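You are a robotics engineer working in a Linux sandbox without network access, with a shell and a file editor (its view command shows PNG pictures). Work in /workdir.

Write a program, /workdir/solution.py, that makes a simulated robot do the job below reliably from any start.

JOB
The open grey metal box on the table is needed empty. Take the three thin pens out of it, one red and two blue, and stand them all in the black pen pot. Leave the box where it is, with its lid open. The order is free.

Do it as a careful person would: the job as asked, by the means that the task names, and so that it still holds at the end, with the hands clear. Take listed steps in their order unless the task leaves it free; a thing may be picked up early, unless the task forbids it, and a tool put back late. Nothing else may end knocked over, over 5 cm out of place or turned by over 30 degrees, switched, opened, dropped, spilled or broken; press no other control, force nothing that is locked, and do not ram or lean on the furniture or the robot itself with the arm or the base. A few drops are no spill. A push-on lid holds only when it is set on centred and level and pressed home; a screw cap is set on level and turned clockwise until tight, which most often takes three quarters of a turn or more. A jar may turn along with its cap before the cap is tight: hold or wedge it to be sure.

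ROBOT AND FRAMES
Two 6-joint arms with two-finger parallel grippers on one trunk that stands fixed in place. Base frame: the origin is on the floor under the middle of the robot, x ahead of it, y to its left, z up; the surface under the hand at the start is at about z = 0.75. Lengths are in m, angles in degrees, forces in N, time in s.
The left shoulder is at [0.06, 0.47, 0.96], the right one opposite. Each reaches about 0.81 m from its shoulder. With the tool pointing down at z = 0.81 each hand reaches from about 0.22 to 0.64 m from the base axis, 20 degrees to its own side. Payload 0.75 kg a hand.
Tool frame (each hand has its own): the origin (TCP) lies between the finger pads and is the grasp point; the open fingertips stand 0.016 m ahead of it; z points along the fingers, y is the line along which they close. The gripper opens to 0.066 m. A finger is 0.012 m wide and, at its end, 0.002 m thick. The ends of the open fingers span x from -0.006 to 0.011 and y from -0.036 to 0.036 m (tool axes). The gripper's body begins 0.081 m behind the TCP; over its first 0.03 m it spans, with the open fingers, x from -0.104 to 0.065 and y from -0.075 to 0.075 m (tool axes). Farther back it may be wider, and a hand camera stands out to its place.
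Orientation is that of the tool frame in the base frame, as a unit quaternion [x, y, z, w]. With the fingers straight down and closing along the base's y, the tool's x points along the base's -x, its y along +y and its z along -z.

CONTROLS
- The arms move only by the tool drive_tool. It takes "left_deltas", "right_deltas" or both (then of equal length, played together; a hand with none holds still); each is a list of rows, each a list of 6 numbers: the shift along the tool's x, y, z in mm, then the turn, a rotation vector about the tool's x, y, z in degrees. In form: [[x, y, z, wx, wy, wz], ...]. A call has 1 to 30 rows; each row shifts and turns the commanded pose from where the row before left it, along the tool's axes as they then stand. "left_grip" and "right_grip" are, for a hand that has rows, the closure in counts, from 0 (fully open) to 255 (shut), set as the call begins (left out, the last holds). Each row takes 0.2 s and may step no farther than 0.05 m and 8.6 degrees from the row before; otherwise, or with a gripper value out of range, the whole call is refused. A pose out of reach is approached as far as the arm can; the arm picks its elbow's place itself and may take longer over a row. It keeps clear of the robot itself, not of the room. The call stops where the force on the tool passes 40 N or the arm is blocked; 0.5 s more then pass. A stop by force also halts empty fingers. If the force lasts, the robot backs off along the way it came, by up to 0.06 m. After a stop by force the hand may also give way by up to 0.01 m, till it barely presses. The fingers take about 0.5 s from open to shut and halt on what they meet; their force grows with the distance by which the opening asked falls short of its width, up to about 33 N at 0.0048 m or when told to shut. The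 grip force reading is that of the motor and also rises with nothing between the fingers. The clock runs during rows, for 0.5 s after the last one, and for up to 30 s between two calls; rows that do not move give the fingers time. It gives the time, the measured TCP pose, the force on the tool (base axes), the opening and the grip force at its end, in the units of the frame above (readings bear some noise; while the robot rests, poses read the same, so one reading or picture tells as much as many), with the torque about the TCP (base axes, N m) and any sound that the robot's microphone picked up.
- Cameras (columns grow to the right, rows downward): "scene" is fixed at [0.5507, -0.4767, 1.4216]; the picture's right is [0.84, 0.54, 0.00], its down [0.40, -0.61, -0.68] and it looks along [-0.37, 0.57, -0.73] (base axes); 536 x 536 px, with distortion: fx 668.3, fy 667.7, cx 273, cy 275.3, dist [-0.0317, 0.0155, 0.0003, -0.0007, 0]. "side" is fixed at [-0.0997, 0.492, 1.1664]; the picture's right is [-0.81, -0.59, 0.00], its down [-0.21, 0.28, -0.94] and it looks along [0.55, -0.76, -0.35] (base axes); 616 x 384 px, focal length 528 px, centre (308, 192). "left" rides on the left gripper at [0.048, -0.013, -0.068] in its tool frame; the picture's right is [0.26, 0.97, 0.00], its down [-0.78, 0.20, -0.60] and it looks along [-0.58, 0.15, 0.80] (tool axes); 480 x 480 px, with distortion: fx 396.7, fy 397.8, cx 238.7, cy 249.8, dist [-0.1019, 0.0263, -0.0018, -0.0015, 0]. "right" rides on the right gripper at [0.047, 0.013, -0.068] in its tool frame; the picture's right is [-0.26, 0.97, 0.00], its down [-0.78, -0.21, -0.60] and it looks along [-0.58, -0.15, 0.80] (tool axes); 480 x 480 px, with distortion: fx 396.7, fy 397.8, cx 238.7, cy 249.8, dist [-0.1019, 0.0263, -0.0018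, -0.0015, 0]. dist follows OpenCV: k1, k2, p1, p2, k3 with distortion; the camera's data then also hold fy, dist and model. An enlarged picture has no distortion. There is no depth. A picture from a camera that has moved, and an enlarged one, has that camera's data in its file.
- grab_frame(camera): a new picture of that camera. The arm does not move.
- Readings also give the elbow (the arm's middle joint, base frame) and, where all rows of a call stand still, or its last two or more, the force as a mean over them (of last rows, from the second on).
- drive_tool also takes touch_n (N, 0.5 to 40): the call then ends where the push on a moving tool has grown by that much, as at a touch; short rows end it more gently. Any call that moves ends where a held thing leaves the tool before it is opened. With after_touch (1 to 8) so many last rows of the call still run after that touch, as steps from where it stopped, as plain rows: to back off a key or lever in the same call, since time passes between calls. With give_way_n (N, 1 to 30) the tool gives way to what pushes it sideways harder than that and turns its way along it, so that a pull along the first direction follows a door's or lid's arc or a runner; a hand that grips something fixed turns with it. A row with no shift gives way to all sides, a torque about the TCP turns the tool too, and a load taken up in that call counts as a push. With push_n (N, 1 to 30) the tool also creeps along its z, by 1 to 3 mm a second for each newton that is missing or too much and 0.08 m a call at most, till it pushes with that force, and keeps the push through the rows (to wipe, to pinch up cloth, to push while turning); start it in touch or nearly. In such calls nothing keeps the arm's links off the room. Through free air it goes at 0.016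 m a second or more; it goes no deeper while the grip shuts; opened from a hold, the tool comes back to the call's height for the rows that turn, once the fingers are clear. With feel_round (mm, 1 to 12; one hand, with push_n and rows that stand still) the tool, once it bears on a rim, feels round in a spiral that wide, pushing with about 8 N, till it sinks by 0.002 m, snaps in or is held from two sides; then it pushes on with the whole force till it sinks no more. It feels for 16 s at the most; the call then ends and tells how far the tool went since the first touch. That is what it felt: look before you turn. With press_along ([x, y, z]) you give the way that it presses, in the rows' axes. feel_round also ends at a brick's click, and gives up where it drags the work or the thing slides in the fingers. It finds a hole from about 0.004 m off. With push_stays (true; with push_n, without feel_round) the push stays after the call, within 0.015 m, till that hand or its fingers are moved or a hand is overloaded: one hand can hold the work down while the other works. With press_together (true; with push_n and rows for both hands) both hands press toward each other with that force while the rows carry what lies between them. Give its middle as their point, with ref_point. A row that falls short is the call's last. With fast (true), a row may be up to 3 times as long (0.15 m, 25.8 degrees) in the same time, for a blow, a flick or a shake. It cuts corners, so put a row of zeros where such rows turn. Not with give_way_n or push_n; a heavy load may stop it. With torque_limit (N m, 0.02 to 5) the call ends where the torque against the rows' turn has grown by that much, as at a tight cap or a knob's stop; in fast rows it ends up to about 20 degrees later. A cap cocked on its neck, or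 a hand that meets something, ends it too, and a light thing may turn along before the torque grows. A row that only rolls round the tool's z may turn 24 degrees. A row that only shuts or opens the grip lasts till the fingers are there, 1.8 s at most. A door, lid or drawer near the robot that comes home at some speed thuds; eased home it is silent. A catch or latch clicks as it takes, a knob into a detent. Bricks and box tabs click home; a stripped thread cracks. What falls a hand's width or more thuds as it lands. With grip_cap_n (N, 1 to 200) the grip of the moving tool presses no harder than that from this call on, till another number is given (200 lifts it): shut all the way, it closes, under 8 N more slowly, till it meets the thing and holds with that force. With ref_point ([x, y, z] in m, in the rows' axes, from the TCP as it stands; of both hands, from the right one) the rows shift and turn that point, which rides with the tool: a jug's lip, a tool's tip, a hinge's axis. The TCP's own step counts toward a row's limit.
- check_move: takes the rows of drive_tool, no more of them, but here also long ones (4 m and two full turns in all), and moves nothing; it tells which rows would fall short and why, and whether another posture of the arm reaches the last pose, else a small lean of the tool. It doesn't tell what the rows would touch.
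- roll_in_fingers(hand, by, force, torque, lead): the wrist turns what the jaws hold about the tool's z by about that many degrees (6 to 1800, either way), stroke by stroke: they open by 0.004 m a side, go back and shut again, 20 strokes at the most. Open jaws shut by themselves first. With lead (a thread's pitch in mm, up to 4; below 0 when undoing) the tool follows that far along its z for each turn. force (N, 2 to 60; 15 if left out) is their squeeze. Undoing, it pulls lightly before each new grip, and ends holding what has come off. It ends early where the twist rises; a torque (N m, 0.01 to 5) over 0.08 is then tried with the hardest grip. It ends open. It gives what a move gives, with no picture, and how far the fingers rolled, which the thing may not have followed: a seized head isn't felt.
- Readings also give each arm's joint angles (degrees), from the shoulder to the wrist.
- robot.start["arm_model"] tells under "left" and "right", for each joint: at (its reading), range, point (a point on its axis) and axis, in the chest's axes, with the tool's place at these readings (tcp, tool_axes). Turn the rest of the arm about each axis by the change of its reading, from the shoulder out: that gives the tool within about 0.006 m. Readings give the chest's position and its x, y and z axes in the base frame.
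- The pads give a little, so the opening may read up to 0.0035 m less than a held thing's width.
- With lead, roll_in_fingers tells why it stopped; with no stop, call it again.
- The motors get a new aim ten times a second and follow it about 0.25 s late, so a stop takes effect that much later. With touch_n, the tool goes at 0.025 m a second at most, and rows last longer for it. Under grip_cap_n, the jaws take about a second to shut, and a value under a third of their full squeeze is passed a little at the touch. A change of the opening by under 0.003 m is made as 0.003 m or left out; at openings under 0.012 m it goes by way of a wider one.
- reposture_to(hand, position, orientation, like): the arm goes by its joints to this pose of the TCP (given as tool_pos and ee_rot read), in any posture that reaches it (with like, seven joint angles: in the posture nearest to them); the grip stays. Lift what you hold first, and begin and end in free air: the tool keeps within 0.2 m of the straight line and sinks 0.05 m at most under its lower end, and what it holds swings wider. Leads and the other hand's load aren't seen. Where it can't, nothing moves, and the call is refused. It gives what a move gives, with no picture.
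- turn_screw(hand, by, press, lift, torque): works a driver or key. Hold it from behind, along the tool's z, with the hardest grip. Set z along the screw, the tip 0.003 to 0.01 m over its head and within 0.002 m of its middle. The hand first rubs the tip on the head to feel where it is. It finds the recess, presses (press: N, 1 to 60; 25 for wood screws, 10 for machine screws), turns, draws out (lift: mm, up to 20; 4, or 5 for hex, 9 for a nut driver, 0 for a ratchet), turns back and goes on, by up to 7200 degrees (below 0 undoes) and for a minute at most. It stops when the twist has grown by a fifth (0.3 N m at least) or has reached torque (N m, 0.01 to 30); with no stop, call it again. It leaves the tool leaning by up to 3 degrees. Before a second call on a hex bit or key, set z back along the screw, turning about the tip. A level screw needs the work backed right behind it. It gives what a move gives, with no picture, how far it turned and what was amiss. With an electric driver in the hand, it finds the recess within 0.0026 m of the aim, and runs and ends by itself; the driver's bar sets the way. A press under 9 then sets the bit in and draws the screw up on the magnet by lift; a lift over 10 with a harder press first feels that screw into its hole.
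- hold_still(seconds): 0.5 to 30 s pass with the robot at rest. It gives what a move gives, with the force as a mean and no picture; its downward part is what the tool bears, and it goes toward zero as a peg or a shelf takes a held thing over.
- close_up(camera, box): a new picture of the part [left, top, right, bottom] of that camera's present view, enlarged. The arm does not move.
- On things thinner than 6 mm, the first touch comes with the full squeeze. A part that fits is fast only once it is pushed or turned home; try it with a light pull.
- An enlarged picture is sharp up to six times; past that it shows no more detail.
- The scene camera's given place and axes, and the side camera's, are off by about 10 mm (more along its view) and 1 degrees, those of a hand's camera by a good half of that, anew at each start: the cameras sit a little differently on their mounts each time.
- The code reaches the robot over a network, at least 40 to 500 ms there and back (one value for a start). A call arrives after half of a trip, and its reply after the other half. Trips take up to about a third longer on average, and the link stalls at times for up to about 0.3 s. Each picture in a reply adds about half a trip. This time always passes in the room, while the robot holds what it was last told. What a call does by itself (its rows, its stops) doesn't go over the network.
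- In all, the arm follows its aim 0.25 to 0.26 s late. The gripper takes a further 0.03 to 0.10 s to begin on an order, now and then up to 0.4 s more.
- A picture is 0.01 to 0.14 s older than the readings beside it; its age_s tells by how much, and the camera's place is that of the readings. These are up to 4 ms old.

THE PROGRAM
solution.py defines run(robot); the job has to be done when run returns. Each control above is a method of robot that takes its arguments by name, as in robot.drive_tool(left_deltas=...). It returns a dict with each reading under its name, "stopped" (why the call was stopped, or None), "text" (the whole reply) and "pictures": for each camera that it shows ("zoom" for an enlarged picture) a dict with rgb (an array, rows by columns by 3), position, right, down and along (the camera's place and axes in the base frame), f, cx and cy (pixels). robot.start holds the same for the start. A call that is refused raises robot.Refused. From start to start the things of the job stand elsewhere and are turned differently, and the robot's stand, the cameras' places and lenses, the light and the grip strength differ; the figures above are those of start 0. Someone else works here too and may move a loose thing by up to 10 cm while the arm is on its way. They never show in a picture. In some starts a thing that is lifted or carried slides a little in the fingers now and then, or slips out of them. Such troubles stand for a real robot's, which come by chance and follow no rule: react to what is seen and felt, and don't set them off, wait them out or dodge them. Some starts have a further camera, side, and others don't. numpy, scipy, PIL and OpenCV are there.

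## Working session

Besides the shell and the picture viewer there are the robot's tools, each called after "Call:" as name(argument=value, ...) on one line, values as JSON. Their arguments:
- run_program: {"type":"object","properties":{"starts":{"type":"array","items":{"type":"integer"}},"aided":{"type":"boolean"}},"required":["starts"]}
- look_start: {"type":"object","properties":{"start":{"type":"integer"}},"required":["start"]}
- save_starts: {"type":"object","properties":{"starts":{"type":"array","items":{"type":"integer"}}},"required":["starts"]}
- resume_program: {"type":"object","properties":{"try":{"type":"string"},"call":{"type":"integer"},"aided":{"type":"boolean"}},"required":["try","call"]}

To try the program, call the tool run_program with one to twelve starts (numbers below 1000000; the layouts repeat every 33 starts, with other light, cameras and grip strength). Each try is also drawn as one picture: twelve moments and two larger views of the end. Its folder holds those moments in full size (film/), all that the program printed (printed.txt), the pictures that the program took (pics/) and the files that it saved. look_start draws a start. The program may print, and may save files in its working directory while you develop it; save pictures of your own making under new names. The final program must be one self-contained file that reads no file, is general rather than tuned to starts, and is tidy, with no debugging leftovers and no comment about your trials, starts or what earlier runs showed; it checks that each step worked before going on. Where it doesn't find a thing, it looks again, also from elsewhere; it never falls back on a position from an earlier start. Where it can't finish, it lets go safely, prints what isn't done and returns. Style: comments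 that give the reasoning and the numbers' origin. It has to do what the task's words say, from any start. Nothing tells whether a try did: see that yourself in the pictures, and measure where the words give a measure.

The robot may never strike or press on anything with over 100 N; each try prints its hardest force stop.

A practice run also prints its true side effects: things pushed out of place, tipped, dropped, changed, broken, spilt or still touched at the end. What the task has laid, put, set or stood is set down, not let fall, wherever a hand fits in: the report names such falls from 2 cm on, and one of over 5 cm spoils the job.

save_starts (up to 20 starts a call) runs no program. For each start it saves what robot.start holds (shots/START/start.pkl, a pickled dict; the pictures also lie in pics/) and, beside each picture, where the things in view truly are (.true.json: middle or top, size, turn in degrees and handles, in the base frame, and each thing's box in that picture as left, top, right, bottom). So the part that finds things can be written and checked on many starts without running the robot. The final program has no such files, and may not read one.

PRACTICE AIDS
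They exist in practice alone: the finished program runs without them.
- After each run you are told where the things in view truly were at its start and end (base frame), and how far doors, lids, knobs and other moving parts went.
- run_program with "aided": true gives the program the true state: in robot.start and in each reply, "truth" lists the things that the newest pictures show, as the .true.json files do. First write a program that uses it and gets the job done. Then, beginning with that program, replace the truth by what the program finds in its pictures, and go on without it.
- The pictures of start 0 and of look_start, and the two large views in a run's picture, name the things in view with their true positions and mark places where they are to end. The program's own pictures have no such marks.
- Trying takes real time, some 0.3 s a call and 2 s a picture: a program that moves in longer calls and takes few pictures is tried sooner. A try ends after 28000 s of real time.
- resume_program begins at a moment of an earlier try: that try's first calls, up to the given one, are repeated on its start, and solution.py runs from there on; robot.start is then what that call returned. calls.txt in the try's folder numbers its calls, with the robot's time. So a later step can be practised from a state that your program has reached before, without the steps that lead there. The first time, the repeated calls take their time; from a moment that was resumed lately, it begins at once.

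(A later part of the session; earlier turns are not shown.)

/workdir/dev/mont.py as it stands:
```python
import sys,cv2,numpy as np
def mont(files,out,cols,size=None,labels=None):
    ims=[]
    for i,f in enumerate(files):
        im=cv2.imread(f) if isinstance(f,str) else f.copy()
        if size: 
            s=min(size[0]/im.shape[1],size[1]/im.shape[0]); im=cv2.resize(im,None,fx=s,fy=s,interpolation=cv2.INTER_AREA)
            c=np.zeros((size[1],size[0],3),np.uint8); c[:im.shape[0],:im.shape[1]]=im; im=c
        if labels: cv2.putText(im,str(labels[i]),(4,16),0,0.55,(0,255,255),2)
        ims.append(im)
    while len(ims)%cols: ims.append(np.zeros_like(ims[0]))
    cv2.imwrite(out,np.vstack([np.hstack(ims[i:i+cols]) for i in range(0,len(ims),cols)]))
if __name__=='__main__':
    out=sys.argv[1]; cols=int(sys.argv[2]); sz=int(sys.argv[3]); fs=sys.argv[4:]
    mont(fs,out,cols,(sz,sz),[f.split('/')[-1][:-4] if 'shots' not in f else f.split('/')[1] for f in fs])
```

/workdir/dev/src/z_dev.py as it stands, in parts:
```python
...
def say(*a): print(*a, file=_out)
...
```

```bash
cd /workdir && cat > dev/say.sh <<'E'
#!/bin/sh
# condensed log: dev/say.sh RUN [from-line pattern]
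grep -v -e '^   truth' -e 'fit@[0-9]* none' -e ' mount ' -e '^  File' -e '^    [~^ ]*$' /workdir/runs/$1/say.txt | cut -c1-${2:-200}
E
chmod +x dev/say.sh; dev/say.sh 011_start3 | sed -n '/pick/,$p' | head -90
```

```text
   plan_pick left pen 0 False [ 15.2 -44.2  -0.2] cost 0.86
   plan_pick left pen 1 False [ 13.  -43.9  -3.7] cost 1.10
   plan_pick left pen 2 False [ 15.5 -41.9  -0.2] cost 1.00
[11 t=0] pick left pen 0 red [569.1 150.4 759.    0.    0.   -1.4] [ 15.2 -44.2  -0.2]
   gap@12 left 0.028 -> 0.0279
   go@13 left n14 p [490.9 151.7 897. ] err [-0.2 -1.2 -1.5] dq [-0.3  0.2  0.   0.5 -0.2 -0.4] q [-40  32  77  11  60 -43] lead [-0.   0.7 -0.8 -0.  -0.3 -0.1] F [-15.4, 12.5, -0.1] gap 0.0279
   fit@14 left light line sc 16.5 sh 0.81 chi 1.6 cam [-3.2 -1.3  1.9 -1.8 -1.2  4.1] obj [570.8 149.6 749.9   0.    0.   -0.1]
   fit@14 left red step sc 21.3 sh 0.99 chi 1.9 cam [-3.4  0.6  1.6 -2.5 -1.4  3.7] obj [571.9 150.5 758.7   0.    0.4  -0.8]
   go@15 left n5 p [516.7 147.5 830.1] err [ 0.7 -3.4  0.7] dq [-0.1  0.3 -0.7 -0.5  0.1 -0. ] q [-38  43  70  10  58 -38] lead [ 0.1  0.4 -0.1 -0.  -0.4  0. ] F [-17.0, 12.5, 2.3] gap 0.0279
   fit@16 left light line sc 12.0 sh 0.99 chi 1.3 cam [-3.2 -0.2  1.8 -1.6 -1.1  3.6] obj [570.8 148.7 750.    0.    0.   -0. ]
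   fit@16 left red step sc 19.6 sh 0.92 chi 1.5 cam [-3.4 -1.9  2.  -1.2 -1.1  3.9] obj [571.6 151.5 758.7   0.    0.6  -0.5]
   go@17 left n3 p [525.7 154.5 788.4] err [-0.7  0.6 -0.1] dq [ 0.1 -0.  -0.  -0.4  0.3  0.3] q [-37  47  71  10  52 -38] lead [-0.   0.4  0.6 -0.1 -0.7 -0.3] F [-1.9, 0.9, 5.1] gap 0.0279
   go@18 left n2 p [532.3 151.7 771. ] err [ 1.4 -2.1  2.9] dq [-0.  -0.  -0.5 -0.2  0.2  0.2] q [-37  50  69  10  51 -38] lead [ 0.1  0.4 -0.1  0.  -0.7 -0.1] F [-16.9, 11.7, 8.4] gap 0.0282
   gap@19 left 0 -> 0.0096
   go@20 left n6 p [527.6 156.1 836.9] err [ -3.3   2.3 -14.2] dq [ 0.   1.1  0.7 -0.1 -0.6 -0.4] q [-37  43  68   9  60 -36] lead [ 0.1 -1.9 -0.9 -0.4  0.7  0.5] F [-0.3, -0.3, -9.1] gap 0.0096
[20 t=42] stand 
   plan_stand [-263.4    0.    -0.2  -19.     1.9] cost 0.74
   go@22 left n31 p [ 392.5  214.8 1001.9] err [0.7 2.2 3.7] dq [ 0.3 -0.8  0.3 -0.3 -0.2  0.3] q [-12   6 126 -91  66 -50] lead [-0.3 -1.1  0.3 -0.2 -0.5  0.2] F [14.9, -0.8, -5.8] gap 0.0096
   fit@23 left dark step sc 19.2 sh 0.85 chi 1.8 cam [-2.7  0.7 -2.4  1.2  4.7 -0.5] obj [472.7 -46.1 750.1  -0.   -0.   -0. ]
   go@24 left n2 p [ 395.8  212.  1003.4] err [0.6 0.7 2.8] dq [ 0.1 -0.5  0.   0.  -0.3 -0.1] q [-12   6 126 -94  66 -44] lead [-0.1  1.   0.3 -0.2 -0.2  0.5] F [2.7, 0.9, 6.0] gap 0.0096
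   fit@25 left dark step sc 18.1 sh 0.93 chi 0.5 cam [-2.9  0.6 -2.1  1.2  4.9 -0.6] obj [472.8 -46.1 750.1  -0.   -0.   -0. ]
   go@26 left n1 p [ 393.6  211.3 1003.6] err [-1.8 -0.1  3.3] dq [ 0.  -0.4  0.2 -0.3  0.5  0.6] q [-12   6 127 -94  66 -43] lead [-0.1  0.8  0.1  0.1  0.1 -0. ] F [-2.3, 0.0, 4.8] gap 0.009
   go@27 left n17 p [ 466.8  -32.  1003.5] err [2.6 0.  3.2] dq [ 0.1 -0.1 -0.5  0.1 -0.3 -0.1] q [-39  34  81 -99  41 -61] lead [-0.1  0.5 -0.4 -0.1 -0.1 -0. ] F [-14.8, 14.0, 0.4] gap 0.009
   fit@28 scene dark step sc 29.8 sh 0.92 chi 0.5 cam [ 1.   1.2 -1.  -0.2 -1.  -0.1] obj [472.9 -46.  750.1  -0.   -0.   -0. ]
   go@29 left n7 p [456.  -32.  911.3] err [-0.8 -0.9  1.9] dq [-0.  -0.  -0.2  0.2  0.4  0.4] q [ -40   42   86 -111   45  -45] lead [-0.1  0.5  0.5 -0.4  0.3  0.1] F [2.5, -1.5, 5.4] gap 0.009
   fit@30 left dark step sc 6.5 sh 0.89 chi 1.1 cam [-6.9 -0.6 -3.1  1.5  4.  -0. ] obj [474.7 -45.8 750.1  -0.   -0.   -0.1]
   go@31 left n3 p [460.8 -29.7 873.4] err [ 0.2 -0.2 -0.9] dq [ 0.   0.1 -0.2  0.4 -0.1 -0.5] q [ -39   47   84 -114   47  -40] lead [ 0.1  0.5 -0.4 -0.4  0.3  0.1] F [-13.7, 9.4, 7.2] gap 0.009
   gap@32 left 0.024 -> 0.024
   go@33 left n5 p [452.3  39.1 883. ] err [-0.4  1.5 -7.6] dq [ 0.1  0.7  0.1  0.  -0.1 -0.1] q [ -33   39   99 -113   53  -36] lead [-0.  -1.8  0.4 -0.   0.4  0.2] F [13.2, -10.4, -10.7] gap 0.024
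   go@34 left n15 p [ 400.9  212.7 1006.2] err [-0.2 -0.2  5. ] dq [ 0.1 -0.4 -0.3  0.2  0.5 -0.2] q [-11   7 124 -93  67 -46] lead [-0.1 -1.4  0.7 -0.2 -0.1  0.2] F [14.7, -5.5, -6.7] gap 0.024
   gap@35 left 0.066 -> 0.066
   fit@36 left dark step sc 25.5 sh 0.84 chi 0.8 cam [-5.2 -0.9 -3.7  0.9  4.6  0.2] obj [474.7 -45.7 750.1  -0.   -0.   -0.1]
   plan_pick left pen 1 False [ 16.7 -40.7  -1.5] cost 1.26
   plan_pick left pen 2 False [ 10.5 -46.7   1.5] cost 1.09
[36 t=0] pick left pen 2 blue [573.7 201.4 759.    0.    0.   -1.4] [ 10.5 -46.7   1.5]
   gap@37 left 0.028 -> 0.0279
   go@38 left n28 p [504.9 196.2 901.5] err [ 0.1 -3.   1.2] dq [-0.1  0.3 -0.7 -0.5  0.5  0.4] q [-34  31  75   7  65 -35] lead [ 0.1  0.2  0.3  0.1 -0.6 -0.2] F [-17.2, 10.7, -2.4] gap 0.0279
   fit@39 left light line sc 13.7 sh 0.81 chi 1.7 cam [-0.9 -3.3  2.7 -0.2 -1.   4.1] obj [572.7 150.3 750.    0.   -0.    0. ]
   fit@39 left dark step sc 18.2 sh 0.97 chi 2.9 cam [-1.3 -2.3 -0.5  0.  -1.9  3.8] obj [573.5 201.4 758.9   0.    0.3  -0.8]
   go@40 left n5 p [518.7 200.4 834.2] err [-0.3 -2.2  2. ] dq [-0.1 -0.1 -0.2 -0.3  0.1  0.1] q [-32  39  76   6  59 -30] lead [ 0.2  0.4  0.2 -0.1 -0.7 -0.1] F [-15.6, 10.2, 3.0] gap 0.0279
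   fit@41 left light line sc 12.1 sh 0.87 chi 1.0 cam [-0.8 -2.1  0.4 -0.1 -1.4  4. ] obj [572.8 150.2 750.    0.   -0.   -0. ]
   fit@41 left dark step sc 22.6 sh 0.98 chi 0.7 cam [-0.7 -2.1  0.5 -0.2 -1.4  4. ] obj [573.4 201.3 758.9  -0.    0.5  -0.7]
   go@42 left n3 p [526.7 203.4 789.9] err [ 0.8  0.3 -0. ] dq [ 0.3  0.2 -0.3 -0.8  0.3  0.7] q [-31  44  75   6  54 -30] lead [-0.1  0.2  0.3  0.8 -1.  -0.7] F [-16.2, 10.7, 4.1] gap 0.0279
   go@43 left n2 p [529.4 201.5 771.7] err [ 0.3 -2.   2.5] dq [ 0.  -0.3 -0.  -0.7 -0.1  0.6] q [-31  46  75   6  52 -30] lead [-0.1  0.2 -0.   0.  -1.  -0. ] F [-16.7, 9.8, 5.9] gap 0.0279
   gap@44 left 0 -> 0.0108
   go@45 left n6 p [526.9 202.9 845.3] err [-2.2 -0.6 -6.9] dq [ 0.1  0.7 -0.  -0.7  0.   0.2] q [-31  40  72   5  62 -29] lead [-0.1 -2.1  0.   0.3 -0.  -0.2] F [-2.3, 2.4, -8.5] gap 0.0108
[45 t=93] stand 
   plan_stand [-255.3    0.2    5.2   -9.6   17.2] cost 1.01
   go@47 left n33 p [ 365.2  210.  1001.3] err [1.2 1.2 2.5] dq [ 0.3 -0.3 -0.2  0.3 -0.  -0.5] q [ -15    1  137 -105   63  -46] lead [-0.4  0.6  0.9 -0.7  0.   0.5] F [2.2, -0.6, 7.0] gap 0.0108
   fit@48 left dark step sc 18.1 sh 0.84 chi 1.7 cam [-2.  -0.2 -2.8  0.5  4.8 -1. ] obj [474.8 -45.  750.2  -0.   -0.   -0.1]
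   go@49 left n2 p [ 366.4  210.3 1001.2] err [-0.1  1.4 -0.5] dq [ 0.2 -0.1  0.3 -0.2  0.  -0.1] q [ -15    1  138 -109   64  -39] lead [-0.3  0.7  0.6 -0.5 -0.   0.6] F [3.9, 0.2, 6.2] gap 0.0108
   fit@50 left dark step sc 16.3 sh 0.85 chi 0.7 cam [-2.3  0.2 -2.1  0.5  5.  -1.2] obj [474.8 -45.1 750.2  -0.   -0.   -0.1]
   go@51 left n1 p [ 366.4  209.7 1001.5] err [-0.4  1.3  0.6] dq [ 0.2 -0.2  0.2 -0.   0.1 -0. ] q [ -15    1  138 -109   64  -39] lead [-0.3  0.8 -0.2 -0.5 -0.1  0.6] F [-12.2, 4.8, 2.3] gap 0.0108
   go@52 left n18 p [481.9 -18.8 996.6] err [ 3.   1.8 -4.3] dq [ 0.2  0.2 -0.2  1.  -0.9 -0.6] q [ -39   33   87 -115   38  -53] lead [-0.3  0.4  0.2 -1.  -0.1  0.6] F [-14.8, 12.5, 2.5] gap 0.0108
   fit@53 scene dark step sc 26.5 sh 0.87 chi 1.3 cam [ 2.2  2.  -0.9 -0.3 -1.  -0.2] obj [474.7 -44.9 750.2  -0.   -0.   -0.1]
   go@54 left n6 p [476.7 -12.6 908.9] err [ 2.   1.8 -1.1] dq [ 0.2 -0.1  0.1  0.2 -0.5 -0. ] q [ -39   42   90 -126   45  -39] lead [ 0.   0.5  0.8 -0.7  0.5  0.6] F [4.2, -3.1, 4.5] gap 0.0108
   fit@55 left dark step sc 4.9 sh 0.81 chi 1.2 cam [-3.5 -3.1 -2.8  2.2  4.7 -0.6] obj [475.3 -44.3 750.2  -0.   -0.   -0.1]
   go@56 left n3 p [474.8 -11.3 878.3] err [1.6 0.6 5.1] dq [ 0.1 -0.4  0.  -0.2  0.1  0.1] q [ -39   46   90 -129   49  -35] lead [ 0.   0.5 -0.  -0.7  0.5  0.6] F [-8.8, 6.1, 8.5] gap 0.0108
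   gap@57 left 0.024 -> 0.0237
   go@58 left n5 p [457.7  55.4 885.6] err [0.9 0.4 2. ] dq [ 0.2 -0.1 -0.2  0.4  0.2  0.1] q [ -33   39  105 -127   56  -31] lead [ 0.  -2.1  1.  -0.4  0.3  0.5] F [13.0, -9.5, -10.4] gap 0.0237
   go@59 left n15 p [ 364.   208.4 1004.6] err [-1.9 -0.2  4.4] dq [-0.  -0.7  0.1  0.2  0.3 -0.3] q [ -16    1  138 -108   64  -42] lead [ 0.  -1.3  1.  -0.2  0.   0.3] F [13.2, -5.7, -6.6] gap 0.023
   gap@60 left 0.066 -> 0.066
   fit@61 left dark step sc 24.8 sh 0.82 chi 0.9 cam [-2.   0.4 -1.8  0.6  4.9 -1.5] obj [474.9 -44.9 750.2  -0.   -0.   -0.1]
   plan_pick left pen 1 False [ 10.1 -46.9  -6.7] cost 1.61
[61 t=0] pick left pen 1 blue [574.7 101.7 759.    0.    0.   -1.4] [ 10.1 -46.9  -6.7]
   gap@62 left 0.028 -> 0.0279
   go@64 left n30 p [504.5 119.9 897. ] err [-2.7 -0.1 -2.5] dq [ 0.1  0.3 -0.1 -0.8  0.7  0.6] q [-38  39  64   0  66 -37] lead [-0.   0.2  0.1  0.1 -0.7 -0.1] F [-17.2, 13.2, -0.6] gap 0.0279
   fit@65 left light line sc 15.9 sh 0.83 chi 1.5 cam [-0.3 -0.4  2.  -0.3 -0.5  4.1] obj [573.9 150.  750.    0.1  -0.   -0.2]
   fit@65 left dark step sc 21.5 sh 0.98 chi 1.6 cam [-0.3  0.1  2.3 -0.5 -0.5  4. ] obj [574.6 102.  758.5   0.    0.4  -0.8]
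   go@66 left n5 p [518.6 108.3 829.3] err [-1.  -2.8  0.7] dq [-0.1 -0.1  0.  -0.5 -0.2 -0.3] q [-38  47  62  -1  60 -34] lead [ 0.2  0.3 -0.  -0.2 -0.5  0.3] F [-20.5, 13.5, 2.6] gap 0.0279
   fit@67 left light line sc 13.6 sh 0.93 chi 0.8 cam [-0.4  0.   1.6 -0.  -0.5  3.9] obj [574.  149.9 750.2   0.   -0.   -0.2]
   fit@67 left dark step sc 20.5 sh 0.98 chi 2.1 cam [-0.1 -1.5  0.4  0.2 -0.9  3.9] obj [574.6 102.2 758.5   0.    0.4  -0.6]
   go@68 left n3 p [525.4 106.7 789.2] err [-1.1 -1.1 -0.3] dq [ 0.   0.1 -0.2 -0.5  0.3  0.1] q [-37  52  59  -2  57 -33] lead [ 0.   0.1  0.2 -0.2 -0.8  0.1] F [-19.4, 13.6, 4.7] gap 0.0279
   go@69 left n2 p [530.2 104.2 773. ] err [ 0.7 -1.5  4.2] dq [ 0.  -0.4  0.1 -0.3 -0.1  0.1] q [-37  55  58  -2  55 -33] lead [ 0.   0.1 -0.   0.  -0.8  0.1] F [-19.1, 14.7, 6.5] gap 0.0279
   gap@70 left 0 -> 0.0111
   go@71 left n6 p [527.  108.4 839.5] err [ -2.5   2.7 -12.3] dq [ 0.1  0.7  1.  -0.1 -0.7  0.4] q [-37  49  56  -1  65 -33] lead [-0.  -2.  -1.   0.1  0.8 -0.4] F [-2.0, 0.4, -9.5] gap 0.0111
[71 t=145] stand 
   plan_stand [-258.7    0.2    1.4  -10.8   -9.1] cost 1.20
   go@73 left n32 p [ 372.1  214.8 1006.9] err [-2.4 -0.   7.5] dq [ 0.1 -0.8  0.3 -0.5  1.   0.1] q [ -12    3  134 -102   68  -44] lead [-0.  -1.2  0.7 -0.2 -0.2  0.2] F [13.2, -3.9, -4.8] gap 0.011
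   fit@74 left dark step sc 14.7 sh 0.81 chi 1.8 cam [-2.   0.4 -0.7  1.1  5.3 -1.1] obj [475.3 -44.7 750.2  -0.   -0.   -0.1]
   go@75 left n2 p [ 377.4  214.1 1000.8] err [ 0.5 -0.2  0.7] dq [-0.1 -0.3 -0.  -0.  -0.5 -0.1] q [ -13    4  135 -105   67  -36] lead [-0.2  0.4  0.7 -0.2 -0.3  0.4] F [2.6, -1.3, 5.6] gap 0.0111
   fit@76 left dark step sc 10.9 sh 0.85 chi 0.8 cam [-2.3  0.1 -0.4  0.9  5.1 -1.3] obj [475.3 -44.6 750.2  -0.   -0.   -0.1]
   go@77 left n1 p [ 376.   213.5 1002.6] err [-1.2 -1.2  2.8] dq [-0.2 -0.2 -0.  -0.1  0.4 -0.2] q [ -13    4  135 -105   68  -36] lead [-0.   0.3  0.7 -0.   0.3  0.2] F [1.4, -1.8, 3.1] gap 0.0111
   go@78 left n18 p [ 475.7  -37.  1006.2] err [ 3.4 -1.9  6.4] dq [-0.1 -0.1 -1.2  0.6 -0.8 -0.4] q [ -40   35   83 -114   40  -51] lead [-0.2  0.2  0.1 -0.6  0.   0.4] F [-14.5, 13.7, 1.3] gap 0.011
   fit@79 scene dark step sc 20.3 sh 0.74 chi 1.1 cam [ 2.3  1.9 -0.9 -0.3 -1.  -0.3] obj [475.4 -44.5 750.2  -0.   -0.   -0.3]
   go@80 left n7 p [466.8 -37.4 912.2] err [-1.   0.8  2.8] dq [ 0.1 -0.4  0.1  0.8  0.3 -0.1] q [ -41   44   86 -123   46  -38] lead [-0.4  0.6  0.5 -0.9  0.5  0.5] F [2.8, -1.2, 6.4] gap 0.0111
   fit@81 left dark step sc 4.0 sh 0.80 chi 1.3 cam [-5.6  2.   2.6 -0.4  5.1 -0.5] obj [476.2 -44.7 750.2  -0.   -0.   -0.3]
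   go@82 left n3 p [470.3 -40.7 891.4] err [ 4.2 -1.1 18.7] dq [ 0.1 -1.4 -0.3 -0.5  0.2  0.5] q [ -41   48   84 -127   48  -33] lead [-0.2  0.6 -0.  -0.9  0.5  0.5] F [-12.0, 11.9, 15.6] gap 0.0111
   gap@83 left 0.024 -> 0.024
   go@84 left n5 p [451.3  27.8 874.6] err [-1.6 -0.3 -8. ] dq [-0.2  0.8  0.  -0.3  0.   0.4] q [ -36   42  100 -126   55  -29] lead [ 0.2 -2.   0.7  0.3  0.5  0.1] F [12.9, -11.3, -11.4] gap 0.024
```

View /workdir/runs/011_start3/film.png

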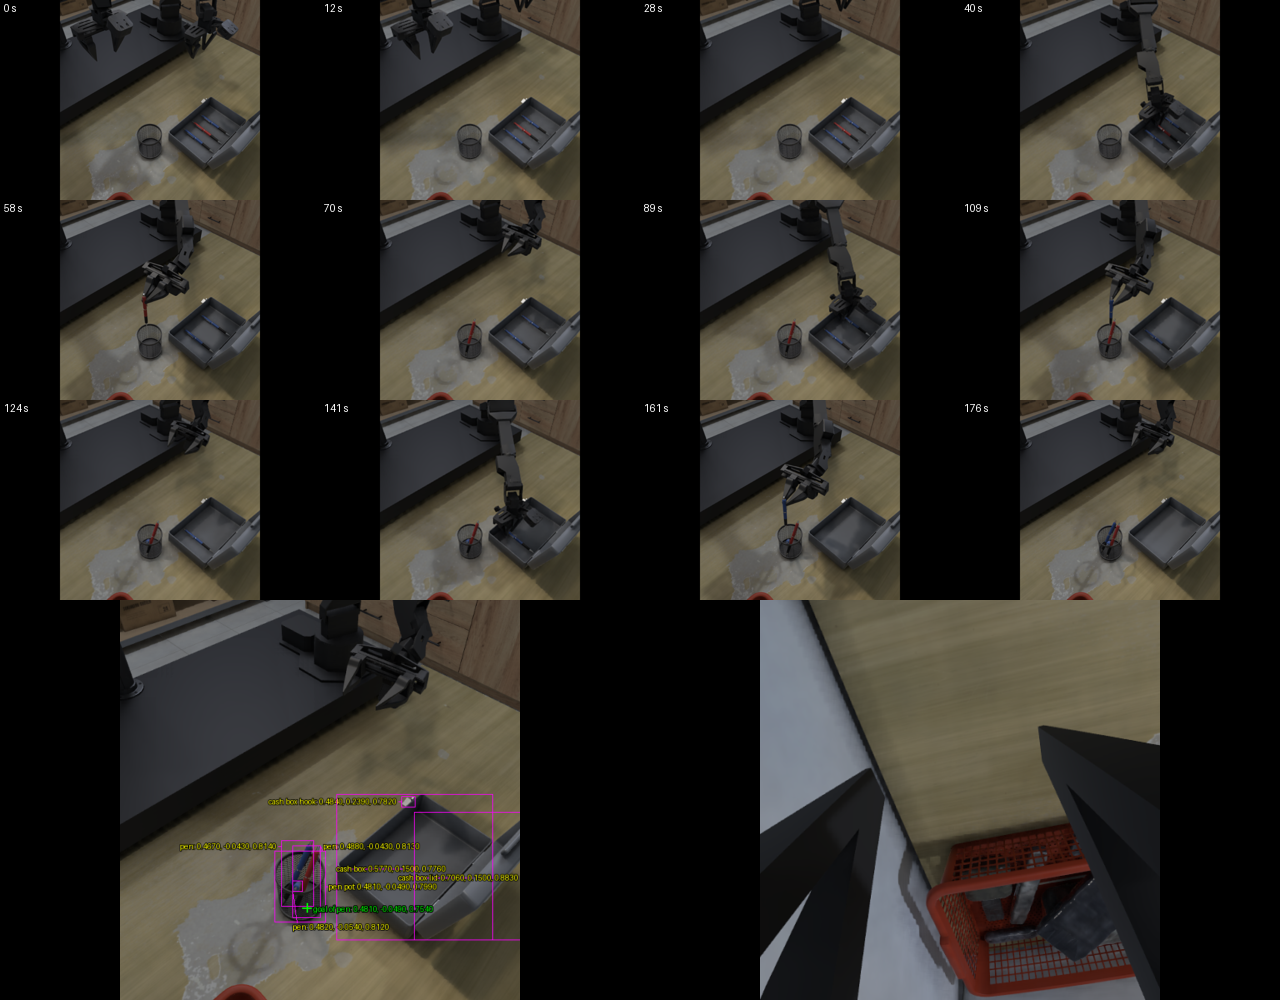

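```bash
cd /workdir && for r in 011_start1 011_start2 011_start4; do echo == $r; dev/say.sh $r | sed -n '/\] pick/,/Traceback/p'; done; python dev/mont.py /tmp/m.jpg 3 420 runs/011_start1/v023.jpg runs/011_start1/v01[46].jpg runs/011_start2/v01[4-7].jpg runs/011_start2/v04*.jpg; ls runs/011_start2
```

```text
== 011_start1
[11 t=0] pick right pen 1 blue [441.4  22.1 759.    0.    0.   -1.6] [  7.1 -49.9   6.7]
   gap@12 right 0.028 -> 0.0281
   go@13 right n18 p [380.    9.2 897.7] err [ 2.5  1.7 -2.5] dq [ 0.1  0.8 -0.9 -0.6  0.1  0.3] q [57 43 56 -3 72 60] lead [ 0.2  0.1  0.1  0.1 -0.6  0.2] F [-12.1, -18.4, 0.3] gap 0.0281
   fit@14 right light line sc 12.5 sh 0.76 chi 1.2 cam [-1.6 -1.9  1.1 -1.9  0.5  3. ] obj [444.6  71.3 750.1  -0.   -0.   -0.8]
   fit@14 right dark step sc 19.6 sh 0.98 chi 2.5 cam [-1.9 -1.2  0.  -2.7  0.4  2.7] obj [443.4  23.  759.1   0.    0.2  -1.1]
   go@15 right n5 p [390.9  20.9 836.4] err [0.4 4.  5. ] dq [ 0.1  0.2 -1.4  0.1  0.8  0.2] q [57 48 58 -2 62 62] lead [-0.1 -0.1  1.5  0.4 -1.3  0. ] F [-2.6, -3.5, 4.5] gap 0.0281
   fit@16 right light line sc 10.1 sh 0.81 chi 0.8 cam [-2.2 -1.5 -0.7 -2.3  0.2  2.5] obj [444.6  70.8 750.   -0.   -0.   -0.8]
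   fit@16 right dark step sc 23.0 sh 0.99 chi 0.6 cam [-2.3 -1.6 -0.7 -2.3  0.2  2.6] obj [443.6  23.2 759.2   0.    0.3  -1. ]
   go@17 right n4 p [395.8  26.8 794.1] err [-0.5  4.7  3.2] dq [ 0.2 -0.4  0.4  0.2 -1.3  0.6] q [56 53 57 -2 57 62] lead [-0.2  0.4 -0.4  0.2 -0.1 -0.6] F [-13.2, -18.3, 3.6] gap 0.0281
   go@18 right n2 p [397.8  26.3 774.9] err [-0.7  2.1  4.8] dq [ 0.2 -0.3 -0.3 -0.2  0.4  0.3] q [56 56 56 -2 57 61] lead [-0.   0.4 -0.  -0.  -0.1 -0. ] F [-13.8, -20.5, 7.4] gap 0.0281
   gap@19 right 0 -> 0.0088
   go@20 right n6 p [395.2  20.1 835.3] err [ -3.3  -4.1 -17.8] dq [ 0.1  1.4  0.5 -0.1  0.   0.2] q [56 51 53 -2 67 61] lead [-0.1 -2.2 -0.5  0.5  0.5 -0.2] F [0.4, 1.7, -8.7] gap 0.0088
[20 t=41] stand 
   plan_stand [-97.7   0.    1.1  -4.  -12.8] cost 0.02
   go@22 right n30 p [ 371.4 -417.6  998.9] err [-5.6  1.4 -2.5] dq [-0.3  0.5  1.4  0.4  0.9 -0.6] q [-27  12 126  72  98  40] lead [ 0.5 -0.1  0.  -0.1 -1.   0.6] F [0.4, -2.1, 5.9] gap 0.0088
   fit@23 right dark step sc 8.1 sh 0.79 chi 2.1 cam [-0.9 -0.9 -0.3  3.2 -5.4  0.8] obj [ 498.4 -117.2  749.9    0.     0.     0.1]
[23] TROUBLE the pot is not in sight
Traceback (most recent call last):
== 011_start2
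[11 t=0] pick left pen 0 red [512.3 228.3 759.    0.    0.1   0.8] [ 12.4 -45.1  -3. ]
   gap@12 left 0.028 -> 0.0281
   go@13 left n12 p [441.5 234.7 899.2] err [ 1.4  0.2 -0.4] dq [-0.1  0.4 -0.6  0.5  0.6 -0.3] q [-34  16 101   6  52 -38] lead [-0.2  0.5 -0.2  0.  -0.6 -0.2] F [-12.1, 9.0, 0.9] gap 0.0281
   fit@14 left light line sc 9.3 sh 0.65 chi 1.0 cam [ 3.4  3.1 -0.2  0.8 -0.5 -1.6] obj [510.9 224.9 750.1  -0.   -0.    1. ]
   fit@14 left red step sc 18.2 sh 0.98 chi 3.0 cam [ 5.   3.  -0.5  1.2 -0.2 -0.9] obj [508.7 226.4 758.4  -0.   -0.    0.2]
   go@15 left n5 p [449.8 223.9 834.4] err [ 3.3 -3.   3.4] dq [ 0.  -0.  -0.6 -0.3 -0.1 -0.2] q [-34  24 103   5  40 -39] lead [ 0.2  0.5  0.6 -0.2 -0.5 -0.1] F [1.7, -1.5, 7.4] gap 0.0281
   fit@16 left light line sc 8.0 sh 0.70 chi 0.7 cam [ 5.   2.7 -1.4  1.5 -0.3 -0.9] obj [510.2 226.1 750.4  -0.   -0.    0.6]
   fit@16 left red step sc 18.4 sh 0.89 chi 1.6 cam [ 5.1  1.3 -0.9  1.8 -0.1 -0.9] obj [508.6 227.1 758.2  -0.   -0.1   0.3]
   go@17 left n3 p [454.9 227.9 790.1] err [-0.4  0.7 -0.1] dq [-0.  -0.   0.1  0.3  0.1 -0.1] q [-33  30 104   6  34 -39] lead [ 0.2  0.6  0.5 -0.3 -0.5  0.4] F [2.5, -3.2, 6.1] gap 0.0281
   go@18 left n2 p [460.6 225.1 774.4] err [ 1.3 -1.2  4.8] dq [-0.  -0.6  0.   0.1  0.   0.2] q [-33  32 103   6  32 -39] lead [ 0.2  0.6 -0.2 -0.3 -0.5  0.4] F [-13.9, 7.8, 12.6] gap 0.0283
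   gap@19 left 0 -> 0.0108
   go@20 left n6 p [454.  228.2 840.5] err [ -5.3   1.9 -12.1] dq [-0.1  1.3  0.3 -0.1  0.2 -0.4] q [-33  24 101   4  44 -38] lead [-0.1 -1.6 -0.6 -0.4  0.3  0.7] F [-1.6, 0.6, -10.9] gap 0.0106
[20 t=38] stand 
   plan_stand [ 99.    0.2  -5.4 -10.1  -5.9] cost 0.90
   go@22 left n33 p [324.6 157.1 997.2] err [-0.1  0.5 -0.4] dq [-0.2 -0.3  0.4 -0.7 -0.5  0.9] q [ -28   -1  138 -112   55  -34] lead [-0.   0.8  0.2  0.2 -0.  -0.2] F [3.2, 1.0, 6.4] gap 0.0106
   fit@23 left dark step sc 13.4 sh 0.94 chi 1.0 cam [ 2.2 -2.7  2.  -1.5 -1.  -0.9] obj [425.3 -92.6 749.9  -0.    0.    0. ]
   go@24 left n1 p [ 320.5  160.2 1000.7] err [-0.8 -0.6  5.1] dq [-0.  -0.7 -0.3  0.5  0.1 -0.4] q [ -28   -3  139 -110   54  -37] lead [ 0.  -1.   0.5 -0.5 -0.1  0.2] F [13.3, -5.1, -6.4] gap 0.0106
   fit@25 left dark step sc 16.1 sh 0.88 chi 0.8 cam [ 2.3 -2.9  3.5 -1.2 -0.6 -1. ] obj [425.1 -92.5 749.9  -0.    0.    0. ]
   go@26 left n1 p [320.6 160.5 993.7] err [-0.4 -0.5 -0.4] dq [-0.   0.1 -0.1  0.3  0.1 -0.2] q [ -28   -2  139 -111   54  -35] lead [ 0.   0.7  0.4 -0.3  0.2  0.2] F [-1.3, -2.5, 6.7] gap 0.0106
   go@27 left n18 p [406.3 -79.8 989.5] err [ 1.6  0.6 -4.6] dq [ 0.1  0.4  0.1 -0.5 -0.2  0.9] q [ -49   32   87 -113   31  -51] lead [-0.1  0.5 -0.7  0.5  0.1 -0.9] F [-11.5, 15.1, 1.8] gap 0.0106
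   fit@28 scene dark step sc 32.9 sh 0.99 chi 0.4 cam [ -3.8  -0.9 -12.1  -0.5   0.4  -0.3] obj [424.8 -92.7 749.9  -0.    0.    0. ]
   go@29 left n6 p [403.8 -83.7 904.3] err [ 2.1 -0.2 -0.6] dq [ 0.   0.1 -0.4  0.3 -0.6  0.3] q [ -50   42   88 -128   37  -32] lead [-0.2  0.4  0.6 -0.3  0.9 -0.1] F [2.3, -2.2, 6.1] gap 0.0106
   fit@30 left dark step sc 4.7 sh 0.94 chi 1.2 cam [ 5.8 -2.6  5.6 -0.8 -0.7 -1.3] obj [421.6 -92.2 749.9  -0.    0.    0. ]
   go@31 left n3 p [401.2 -84.8 870.6] err [ 0.9 -0.3  2.3] dq [ 0.1  0.  -0.2 -0.1  0.4  0.2] q [ -50   47   88 -133   40  -27] lead [-0.1  0.4 -0.7 -0.3  0.9  0. ] F [-10.0, 12.4, 8.2] gap 0.0106
   gap@32 left 0.024 -> 0.0236
   go@33 left n5 p [388.  -17.7 880.4] err [-0.2 -0.5 -0.7] dq [ 0.1  0.3 -0.3  0.7  0.3  0.1] q [ -45   38  104 -132   48  -22] lead [ 0.1 -1.9  0.6 -0.2  0.6 -0.1] F [9.6, -9.9, -11.6] gap 0.0236
   go@34 left n15 p [318.4 159.6 999.6] err [-3.2 -0.2  4.2] dq [-0.2 -0.9  0.3  0.   0.1 -0.2] q [ -28   -2  139 -111   55  -35] lead [ 0.3 -1.   0.3  0.5  0.5 -0.7] F [11.9, -8.8, -7.2] gap 0.0236
   gap@35 left 0.066 -> 0.0661
   fit@36 left dark step sc 29.2 sh 0.91 chi 0.5 cam [ 1.4 -2.9  2.5 -1.3 -0.9 -0.8] obj [424.6 -92.2 749.9  -0.    0.    0. ]
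   plan_pick left pen 1 False [ 10.5 -45.2   1.4] cost 1.18
   plan_pick left pen 2 False [ 16.6 -37.1   1.1] cost 1.54
[36 t=0] pick left pen 1 blue [509.1 179.4 759.   -0.    0.1   0.5] [ 10.5 -45.2   1.4]
   gap@37 left 0.028 -> 0.0281
   go@39 left n34 p [444.4 177.5 903.7] err [2.6 2.1 3.3] dq [ 0.1 -0.1 -0.5  0.7  0.6 -0.5] q [-41  24  87  10  62 -46] lead [ 0.2  0.4 -0.2 -0.3 -0.6  0.5] F [-12.9, 9.8, 1.2] gap 0.0281
   fit@40 left light line sc 17.8 sh 0.90 chi 2.1 cam [ 8.5  7.4 -0.   1.9  1.1 -1.4] obj [506.6 225.9 750.5   0.   -0.    0.3]
[40] TROUBLE the pen is not where it was
Traceback (most recent call last):
== 011_start4
[11 t=0] pick right pen 1 blue [439.8 -36.8 759.    0.    0.1  -1.7] [ 16.4 -42.2  -0.8]
   gap@12 right 0.028 -> 0.0281
   go@13 right n20 p [361.1 -31.3 896.9] err [ 0.2  1.4 -1. ] dq [ 0.3  0.3 -0.2 -0.6 -0.1  0.6] q [ 61  34  72 -17  67  69] lead [ 0.   0.6 -0.6  0.1 -0.2 -0.1] F [-9.2, -16.5, 0.5] gap 0.0281
   fit@14 right light line sc 15.1 sh 0.67 chi 1.3 cam [-4.9  1.3  0.7 -0.7 -1.6 -2.6] obj [443.4  10.1 750.   -0.   -0.1  -0.7]
   fit@14 right dark step sc 15.6 sh 0.97 chi 2.4 cam [-4.8  2.3  1.9 -0.9 -1.3 -2.9] obj [442.9 -38.8 759.1   0.    0.5  -0.8]
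   go@15 right n5 p [388.1 -38.9 827.7] err [-0.8  0.4 -1.5] dq [ 0.1  0.5 -0.7  0.1  0.8  0.4] q [ 57  41  74 -14  58  62] lead [-0.1  0.1  1.   0.4 -1.  -0.4] F [-4.5, -6.3, 4.0] gap 0.0281
   fit@16 right light line sc 11.8 sh 0.82 chi 1.1 cam [-3.9  3.   1.4 -0.7 -0.9 -2.9] obj [443.5   9.4 750.   -0.   -0.1  -0.8]
   fit@16 right dark step sc 18.3 sh 0.88 chi 1.4 cam [-3.9  2.3  1.1 -0.8 -0.9 -2.8] obj [442.7 -38.8 759.1   0.    0.4  -0.8]
   go@17 right n3 p [400.2 -38.7 790.8] err [0.9 1.4 1.1] dq [-0.1 -0.1 -0.1  0.3 -0.3 -0.4] q [ 56  45  74 -15  52  62] lead [-0.   0.2  1.1 -0.3 -0.7  0.4] F [-1.5, -1.6, 4.7] gap 0.0281
   go@18 right n2 p [410.5 -33.8 775.9] err [6.3 6.5 6.5] dq [-0.1  0.3 -1.9 -0.1  0.4 -0.3] q [ 56  48  72 -16  51  62] lead [-0.1  0.2 -0.6 -0.  -0.7  0. ] F [-11.6, -16.0, 3.7] gap 0.0281
   gap@19 right 0 -> 0.0113
   go@20 right n6 p [405.  -42.9 840.1] err [  0.8  -2.6 -12.3] dq [-0.1  1.6 -0.6 -0.2  0.5 -0.1] q [ 56  41  70 -14  61  59] lead [ 0.  -2.5  0.   0.6 -0.  -0.3] F [1.2, 0.1, -8.9] gap 0.0113
[20 t=44] stand 
   plan_stand [-81.6   0.   -0.2   1.8 -17.9] cost 0.55
   STOPPED stopped in row 28 (right hand): the arm was blocked; the commanded pose is now the measured one
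   go@21 right n31 p [ 354.5 -455.2  970.9] err [ 30.7  74.5 -25.6] dq [18.5  0.1 -3.  -3.8 -9.2  6. ] q [-22  17 107  40 105  42] lead [0. 0. 0. 0. 0. 0.] F [-1.7, 1.0, -0.6] gap 0.0113
[21] TROUBLE the right arm was stopped: stopped in row 28 (right hand): the arm was blocked; the commanded pose is now the measured one
Traceback (most recent call last):
calls.txt
film
film.png
log.pkl
pics
printed.txt
say.txt
solution.py
v002.jpg
v004.jpg
v006.jpg
v008.jpg
v011.jpg
v014.jpg
v016.jpg
v023.jpg
v025.jpg
v028.jpg
v030.jpg
v036.jpg
v040.jpg
```

View /tmp/m.jpg

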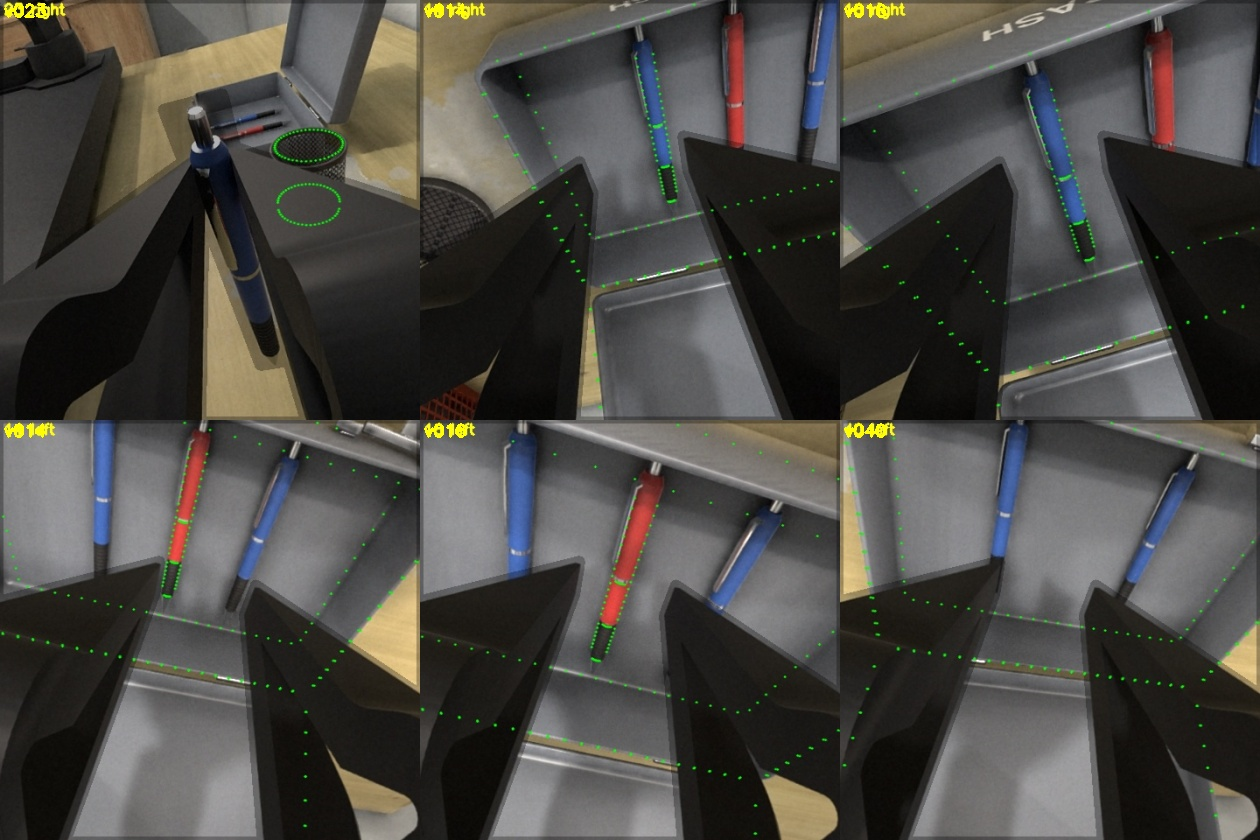

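```bash
cd /workdir && grep -e 'fit@11' -e 'fit@23' runs/011_start1/say.txt | cut -c1-200; python - <<'E'
import pickle,numpy as np
log=pickle.load(open('/workdir/runs/011_start4/log.pkl','rb'))
n,kw,r=log[21];print(r['text']);print(np.round(kw['right_deltas'],1)[-8:])
E
cat runs/011_start4/calls.txt | tail -3
```

```text
   fit@11 none -12.2 0.09
   fit@11 scene light line sc 28.6 sh 0.70 chi 4.5 cam [ -2.   -5.4 -13.5   1.1  -0.5   0.4] obj [428.   60.7 750.   -0.    0.    0.4]
   fit@11 scene light line sc 35.7 sh 0.70 chi 2.7 cam [ -2.   -1.7 -13.5   1.1  -0.5   0.3] obj [429.1  65.  750.   -0.    0.    0.2]
   fit@11 scene light line sc 36.5 sh 0.71 chi 2.7 cam [ -2.1   2.1 -12.    1.1  -0.5   0.2] obj [429.8  69.2 750.   -0.    0.    0.1]
   fit@11 scene light line sc 28.6 sh 0.71 chi 4.7 cam [ -2.1   5.8 -12.1   1.1  -0.5   0.1] obj [430.9  73.6 750.   -0.    0.   -0. ]
   fit@11 scene light line sc 30.7 sh 0.71 chi 4.4 cam [  1.7  -5.5 -12.4   1.1  -0.5  -0. ] obj [435.7  61.7 750.   -0.   -0.   -0.1]
   fit@11 scene light line sc 37.2 sh 0.71 chi 2.5 cam [  1.6  -1.7 -12.9   1.1  -0.5  -0.1] obj [436.7  66.  750.   -0.   -0.   -0.2]
   fit@11 scene light line sc 37.4 sh 0.72 chi 2.6 cam [  1.6   2.1 -12.2   1.1  -0.5  -0.2] obj [437.9  70.4 750.   -0.   -0.   -0.3]
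   fit@11 scene light line sc 29.0 sh 0.71 chi 4.7 cam [  1.6   5.8 -13.7   1.2  -0.5  -0.4] obj [438.9  74.9 750.   -0.   -0.   -0.4]
   fit@11 scene dark step sc 24.5 sh 0.96 chi 3.7 cam [-1.1 -1.4 -4.   0.7 -0.8  0. ] obj [ 459.1 -159.1  749.9    0.     0.     0. ]
   fit@11 scene dark step sc 27.8 sh 0.96 chi 2.8 cam [-1.2  2.2 -4.1  0.7 -0.8 -0.1] obj [ 459.6 -155.1  749.9    0.     0.     0. ]
   fit@11 scene dark step sc 24.0 sh 0.96 chi 3.9 cam [-1.2  5.9 -4.1  0.7 -0.8 -0.2] obj [ 460.  -151.2  749.9    0.     0.     0. ]
   fit@11 none -7.0 0.15
   fit@11 none -11.1 0.12
   fit@11 scene dark step sc 29.1 sh 0.95 chi 2.0 cam [ 2.4  2.2 -4.1  0.7 -0.8 -0.3] obj [ 464.5 -154.6  749.9    0.     0.     0. ]
   fit@11 scene dark step sc 25.5 sh 0.95 chi 3.4 cam [ 2.4  5.9 -4.3  0.7 -0.8 -0.4] obj [ 464.8 -150.7  749.9    0.     0.     0. ]
   fit@11 none -3.6 0.26
   fit@11 none -11.5 0.11
   fit@11 scene red step sc 7.5 sh 0.57 chi 0.2 cam [ 3.1  2.3 -4.1  0.7 -0.8 -0.4] obj [399.3  73.9 759.    0.    0.  177.3]
   fit@11 scene red step sc 18.4 sh 0.85 chi 0.2 cam [ 2.6  2.3 -4.2  0.7 -0.8 -0.4] obj [441.3  71.9 759.    0.    0.   -1.9]
   fit@11 scene dark step sc 6.6 sh 0.54 chi 0.2 cam [ 2.9  2.3 -4.2  0.7 -0.8 -0.4] obj [399.1  23.6 759.    0.    0.  178.2]
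   fit@11 scene dark step sc 16.7 sh 0.80 chi 0.2 cam [ 2.7  2.2 -4.4  0.7 -0.8 -0.4] obj [441.1  22.  759.    0.    0.   -1.6]
   fit@11 scene dark step sc 5.7 sh 0.50 chi 0.3 cam [ 2.8  2.4 -4.4  0.7 -0.8 -0.5] obj [400.3 123.5 759.   -0.    0.  177.6]
   fit@11 scene dark step sc 16.7 sh 0.80 chi 0.2 cam [ 2.7  2.3 -4.4  0.7 -0.8 -0.4] obj [442.2 121.5 759.    0.    0.   -2.2]
   fit@23 none -2.2 0.20
   fit@23 right dark step sc 8.1 sh 0.79 chi 2.1 cam [-0.9 -0.9 -0.3  3.2 -5.4  0.8] obj [ 498.4 -117.2  749.9    0.     0.     0.1]
clock: 51.0
left_tool_pos: [0.2948, 0.4122, 1.0624]
left_ee_rot: [0.002, 1.0, -0.013, 0.001]
left_force: [-3.0, 0.8, -1.9]
left_torque: [0.05, -0.29, 0.03]
left_finger_gap: 0.0449
left_finger_force: 0.0
left_joint angles: [12.6, -22.4, 0.0, 112.0, 1.5, 90.1, 12.2]
left_elbow: [0.0021, 0.4831, 1.2599]
right_tool_pos: [0.3545, -0.4552, 0.9709]
right_ee_rot: [0.497, 0.698, 0.266, -0.441]
right_force: [-1.7, 1.0, -0.6]
right_torque: [0.27, 0.1, 0.09]
right_finger_gap: 0.0113
right_finger_force: 24.4
right_joint angles: [-21.9, 16.7, 0.0, 106.8, 40.0, 105.4, 41.7]
right_elbow: [0.1931, -0.5241, 1.23]
right joints allow a turn about the tool's z of: [130.0, -210.0]
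the right forearm leant on something, up to 13 N
chest position: [0.0, -0.0001, 0.96]
chest axes: [[1.0, -0.0001, 0.0], [0.0001, 1.0, 0.0], [0.0, 0.0, 1.0]]
stops so far: 1
stopped in row 28 (right hand): the arm was blocked; the commanded pose is now the measured one
[[ -0.9 -10.2 -10.4  -3.    4.1   1.6]
 [ -0.   -9.6 -11.2  -3.2   4.    1.3]
 [  0.9  -8.9 -12.   -3.4   3.9   1. ]
 [  1.9  -8.3 -12.7  -3.6   3.8   0.8]
 [  2.9  -7.7 -13.3  -3.8   3.7   0.5]
 [  3.8  -7.2 -13.9  -4.    3.6   0.2]
 [  4.8  -6.6 -14.3  -4.1   3.5  -0.1]
 [ -5.5 -12.3 -10.1   0.4  -0.4   0.2]]
19 42.1 s drive_tool
20 44.3 s drive_tool
21 51.0 s drive_tool
```

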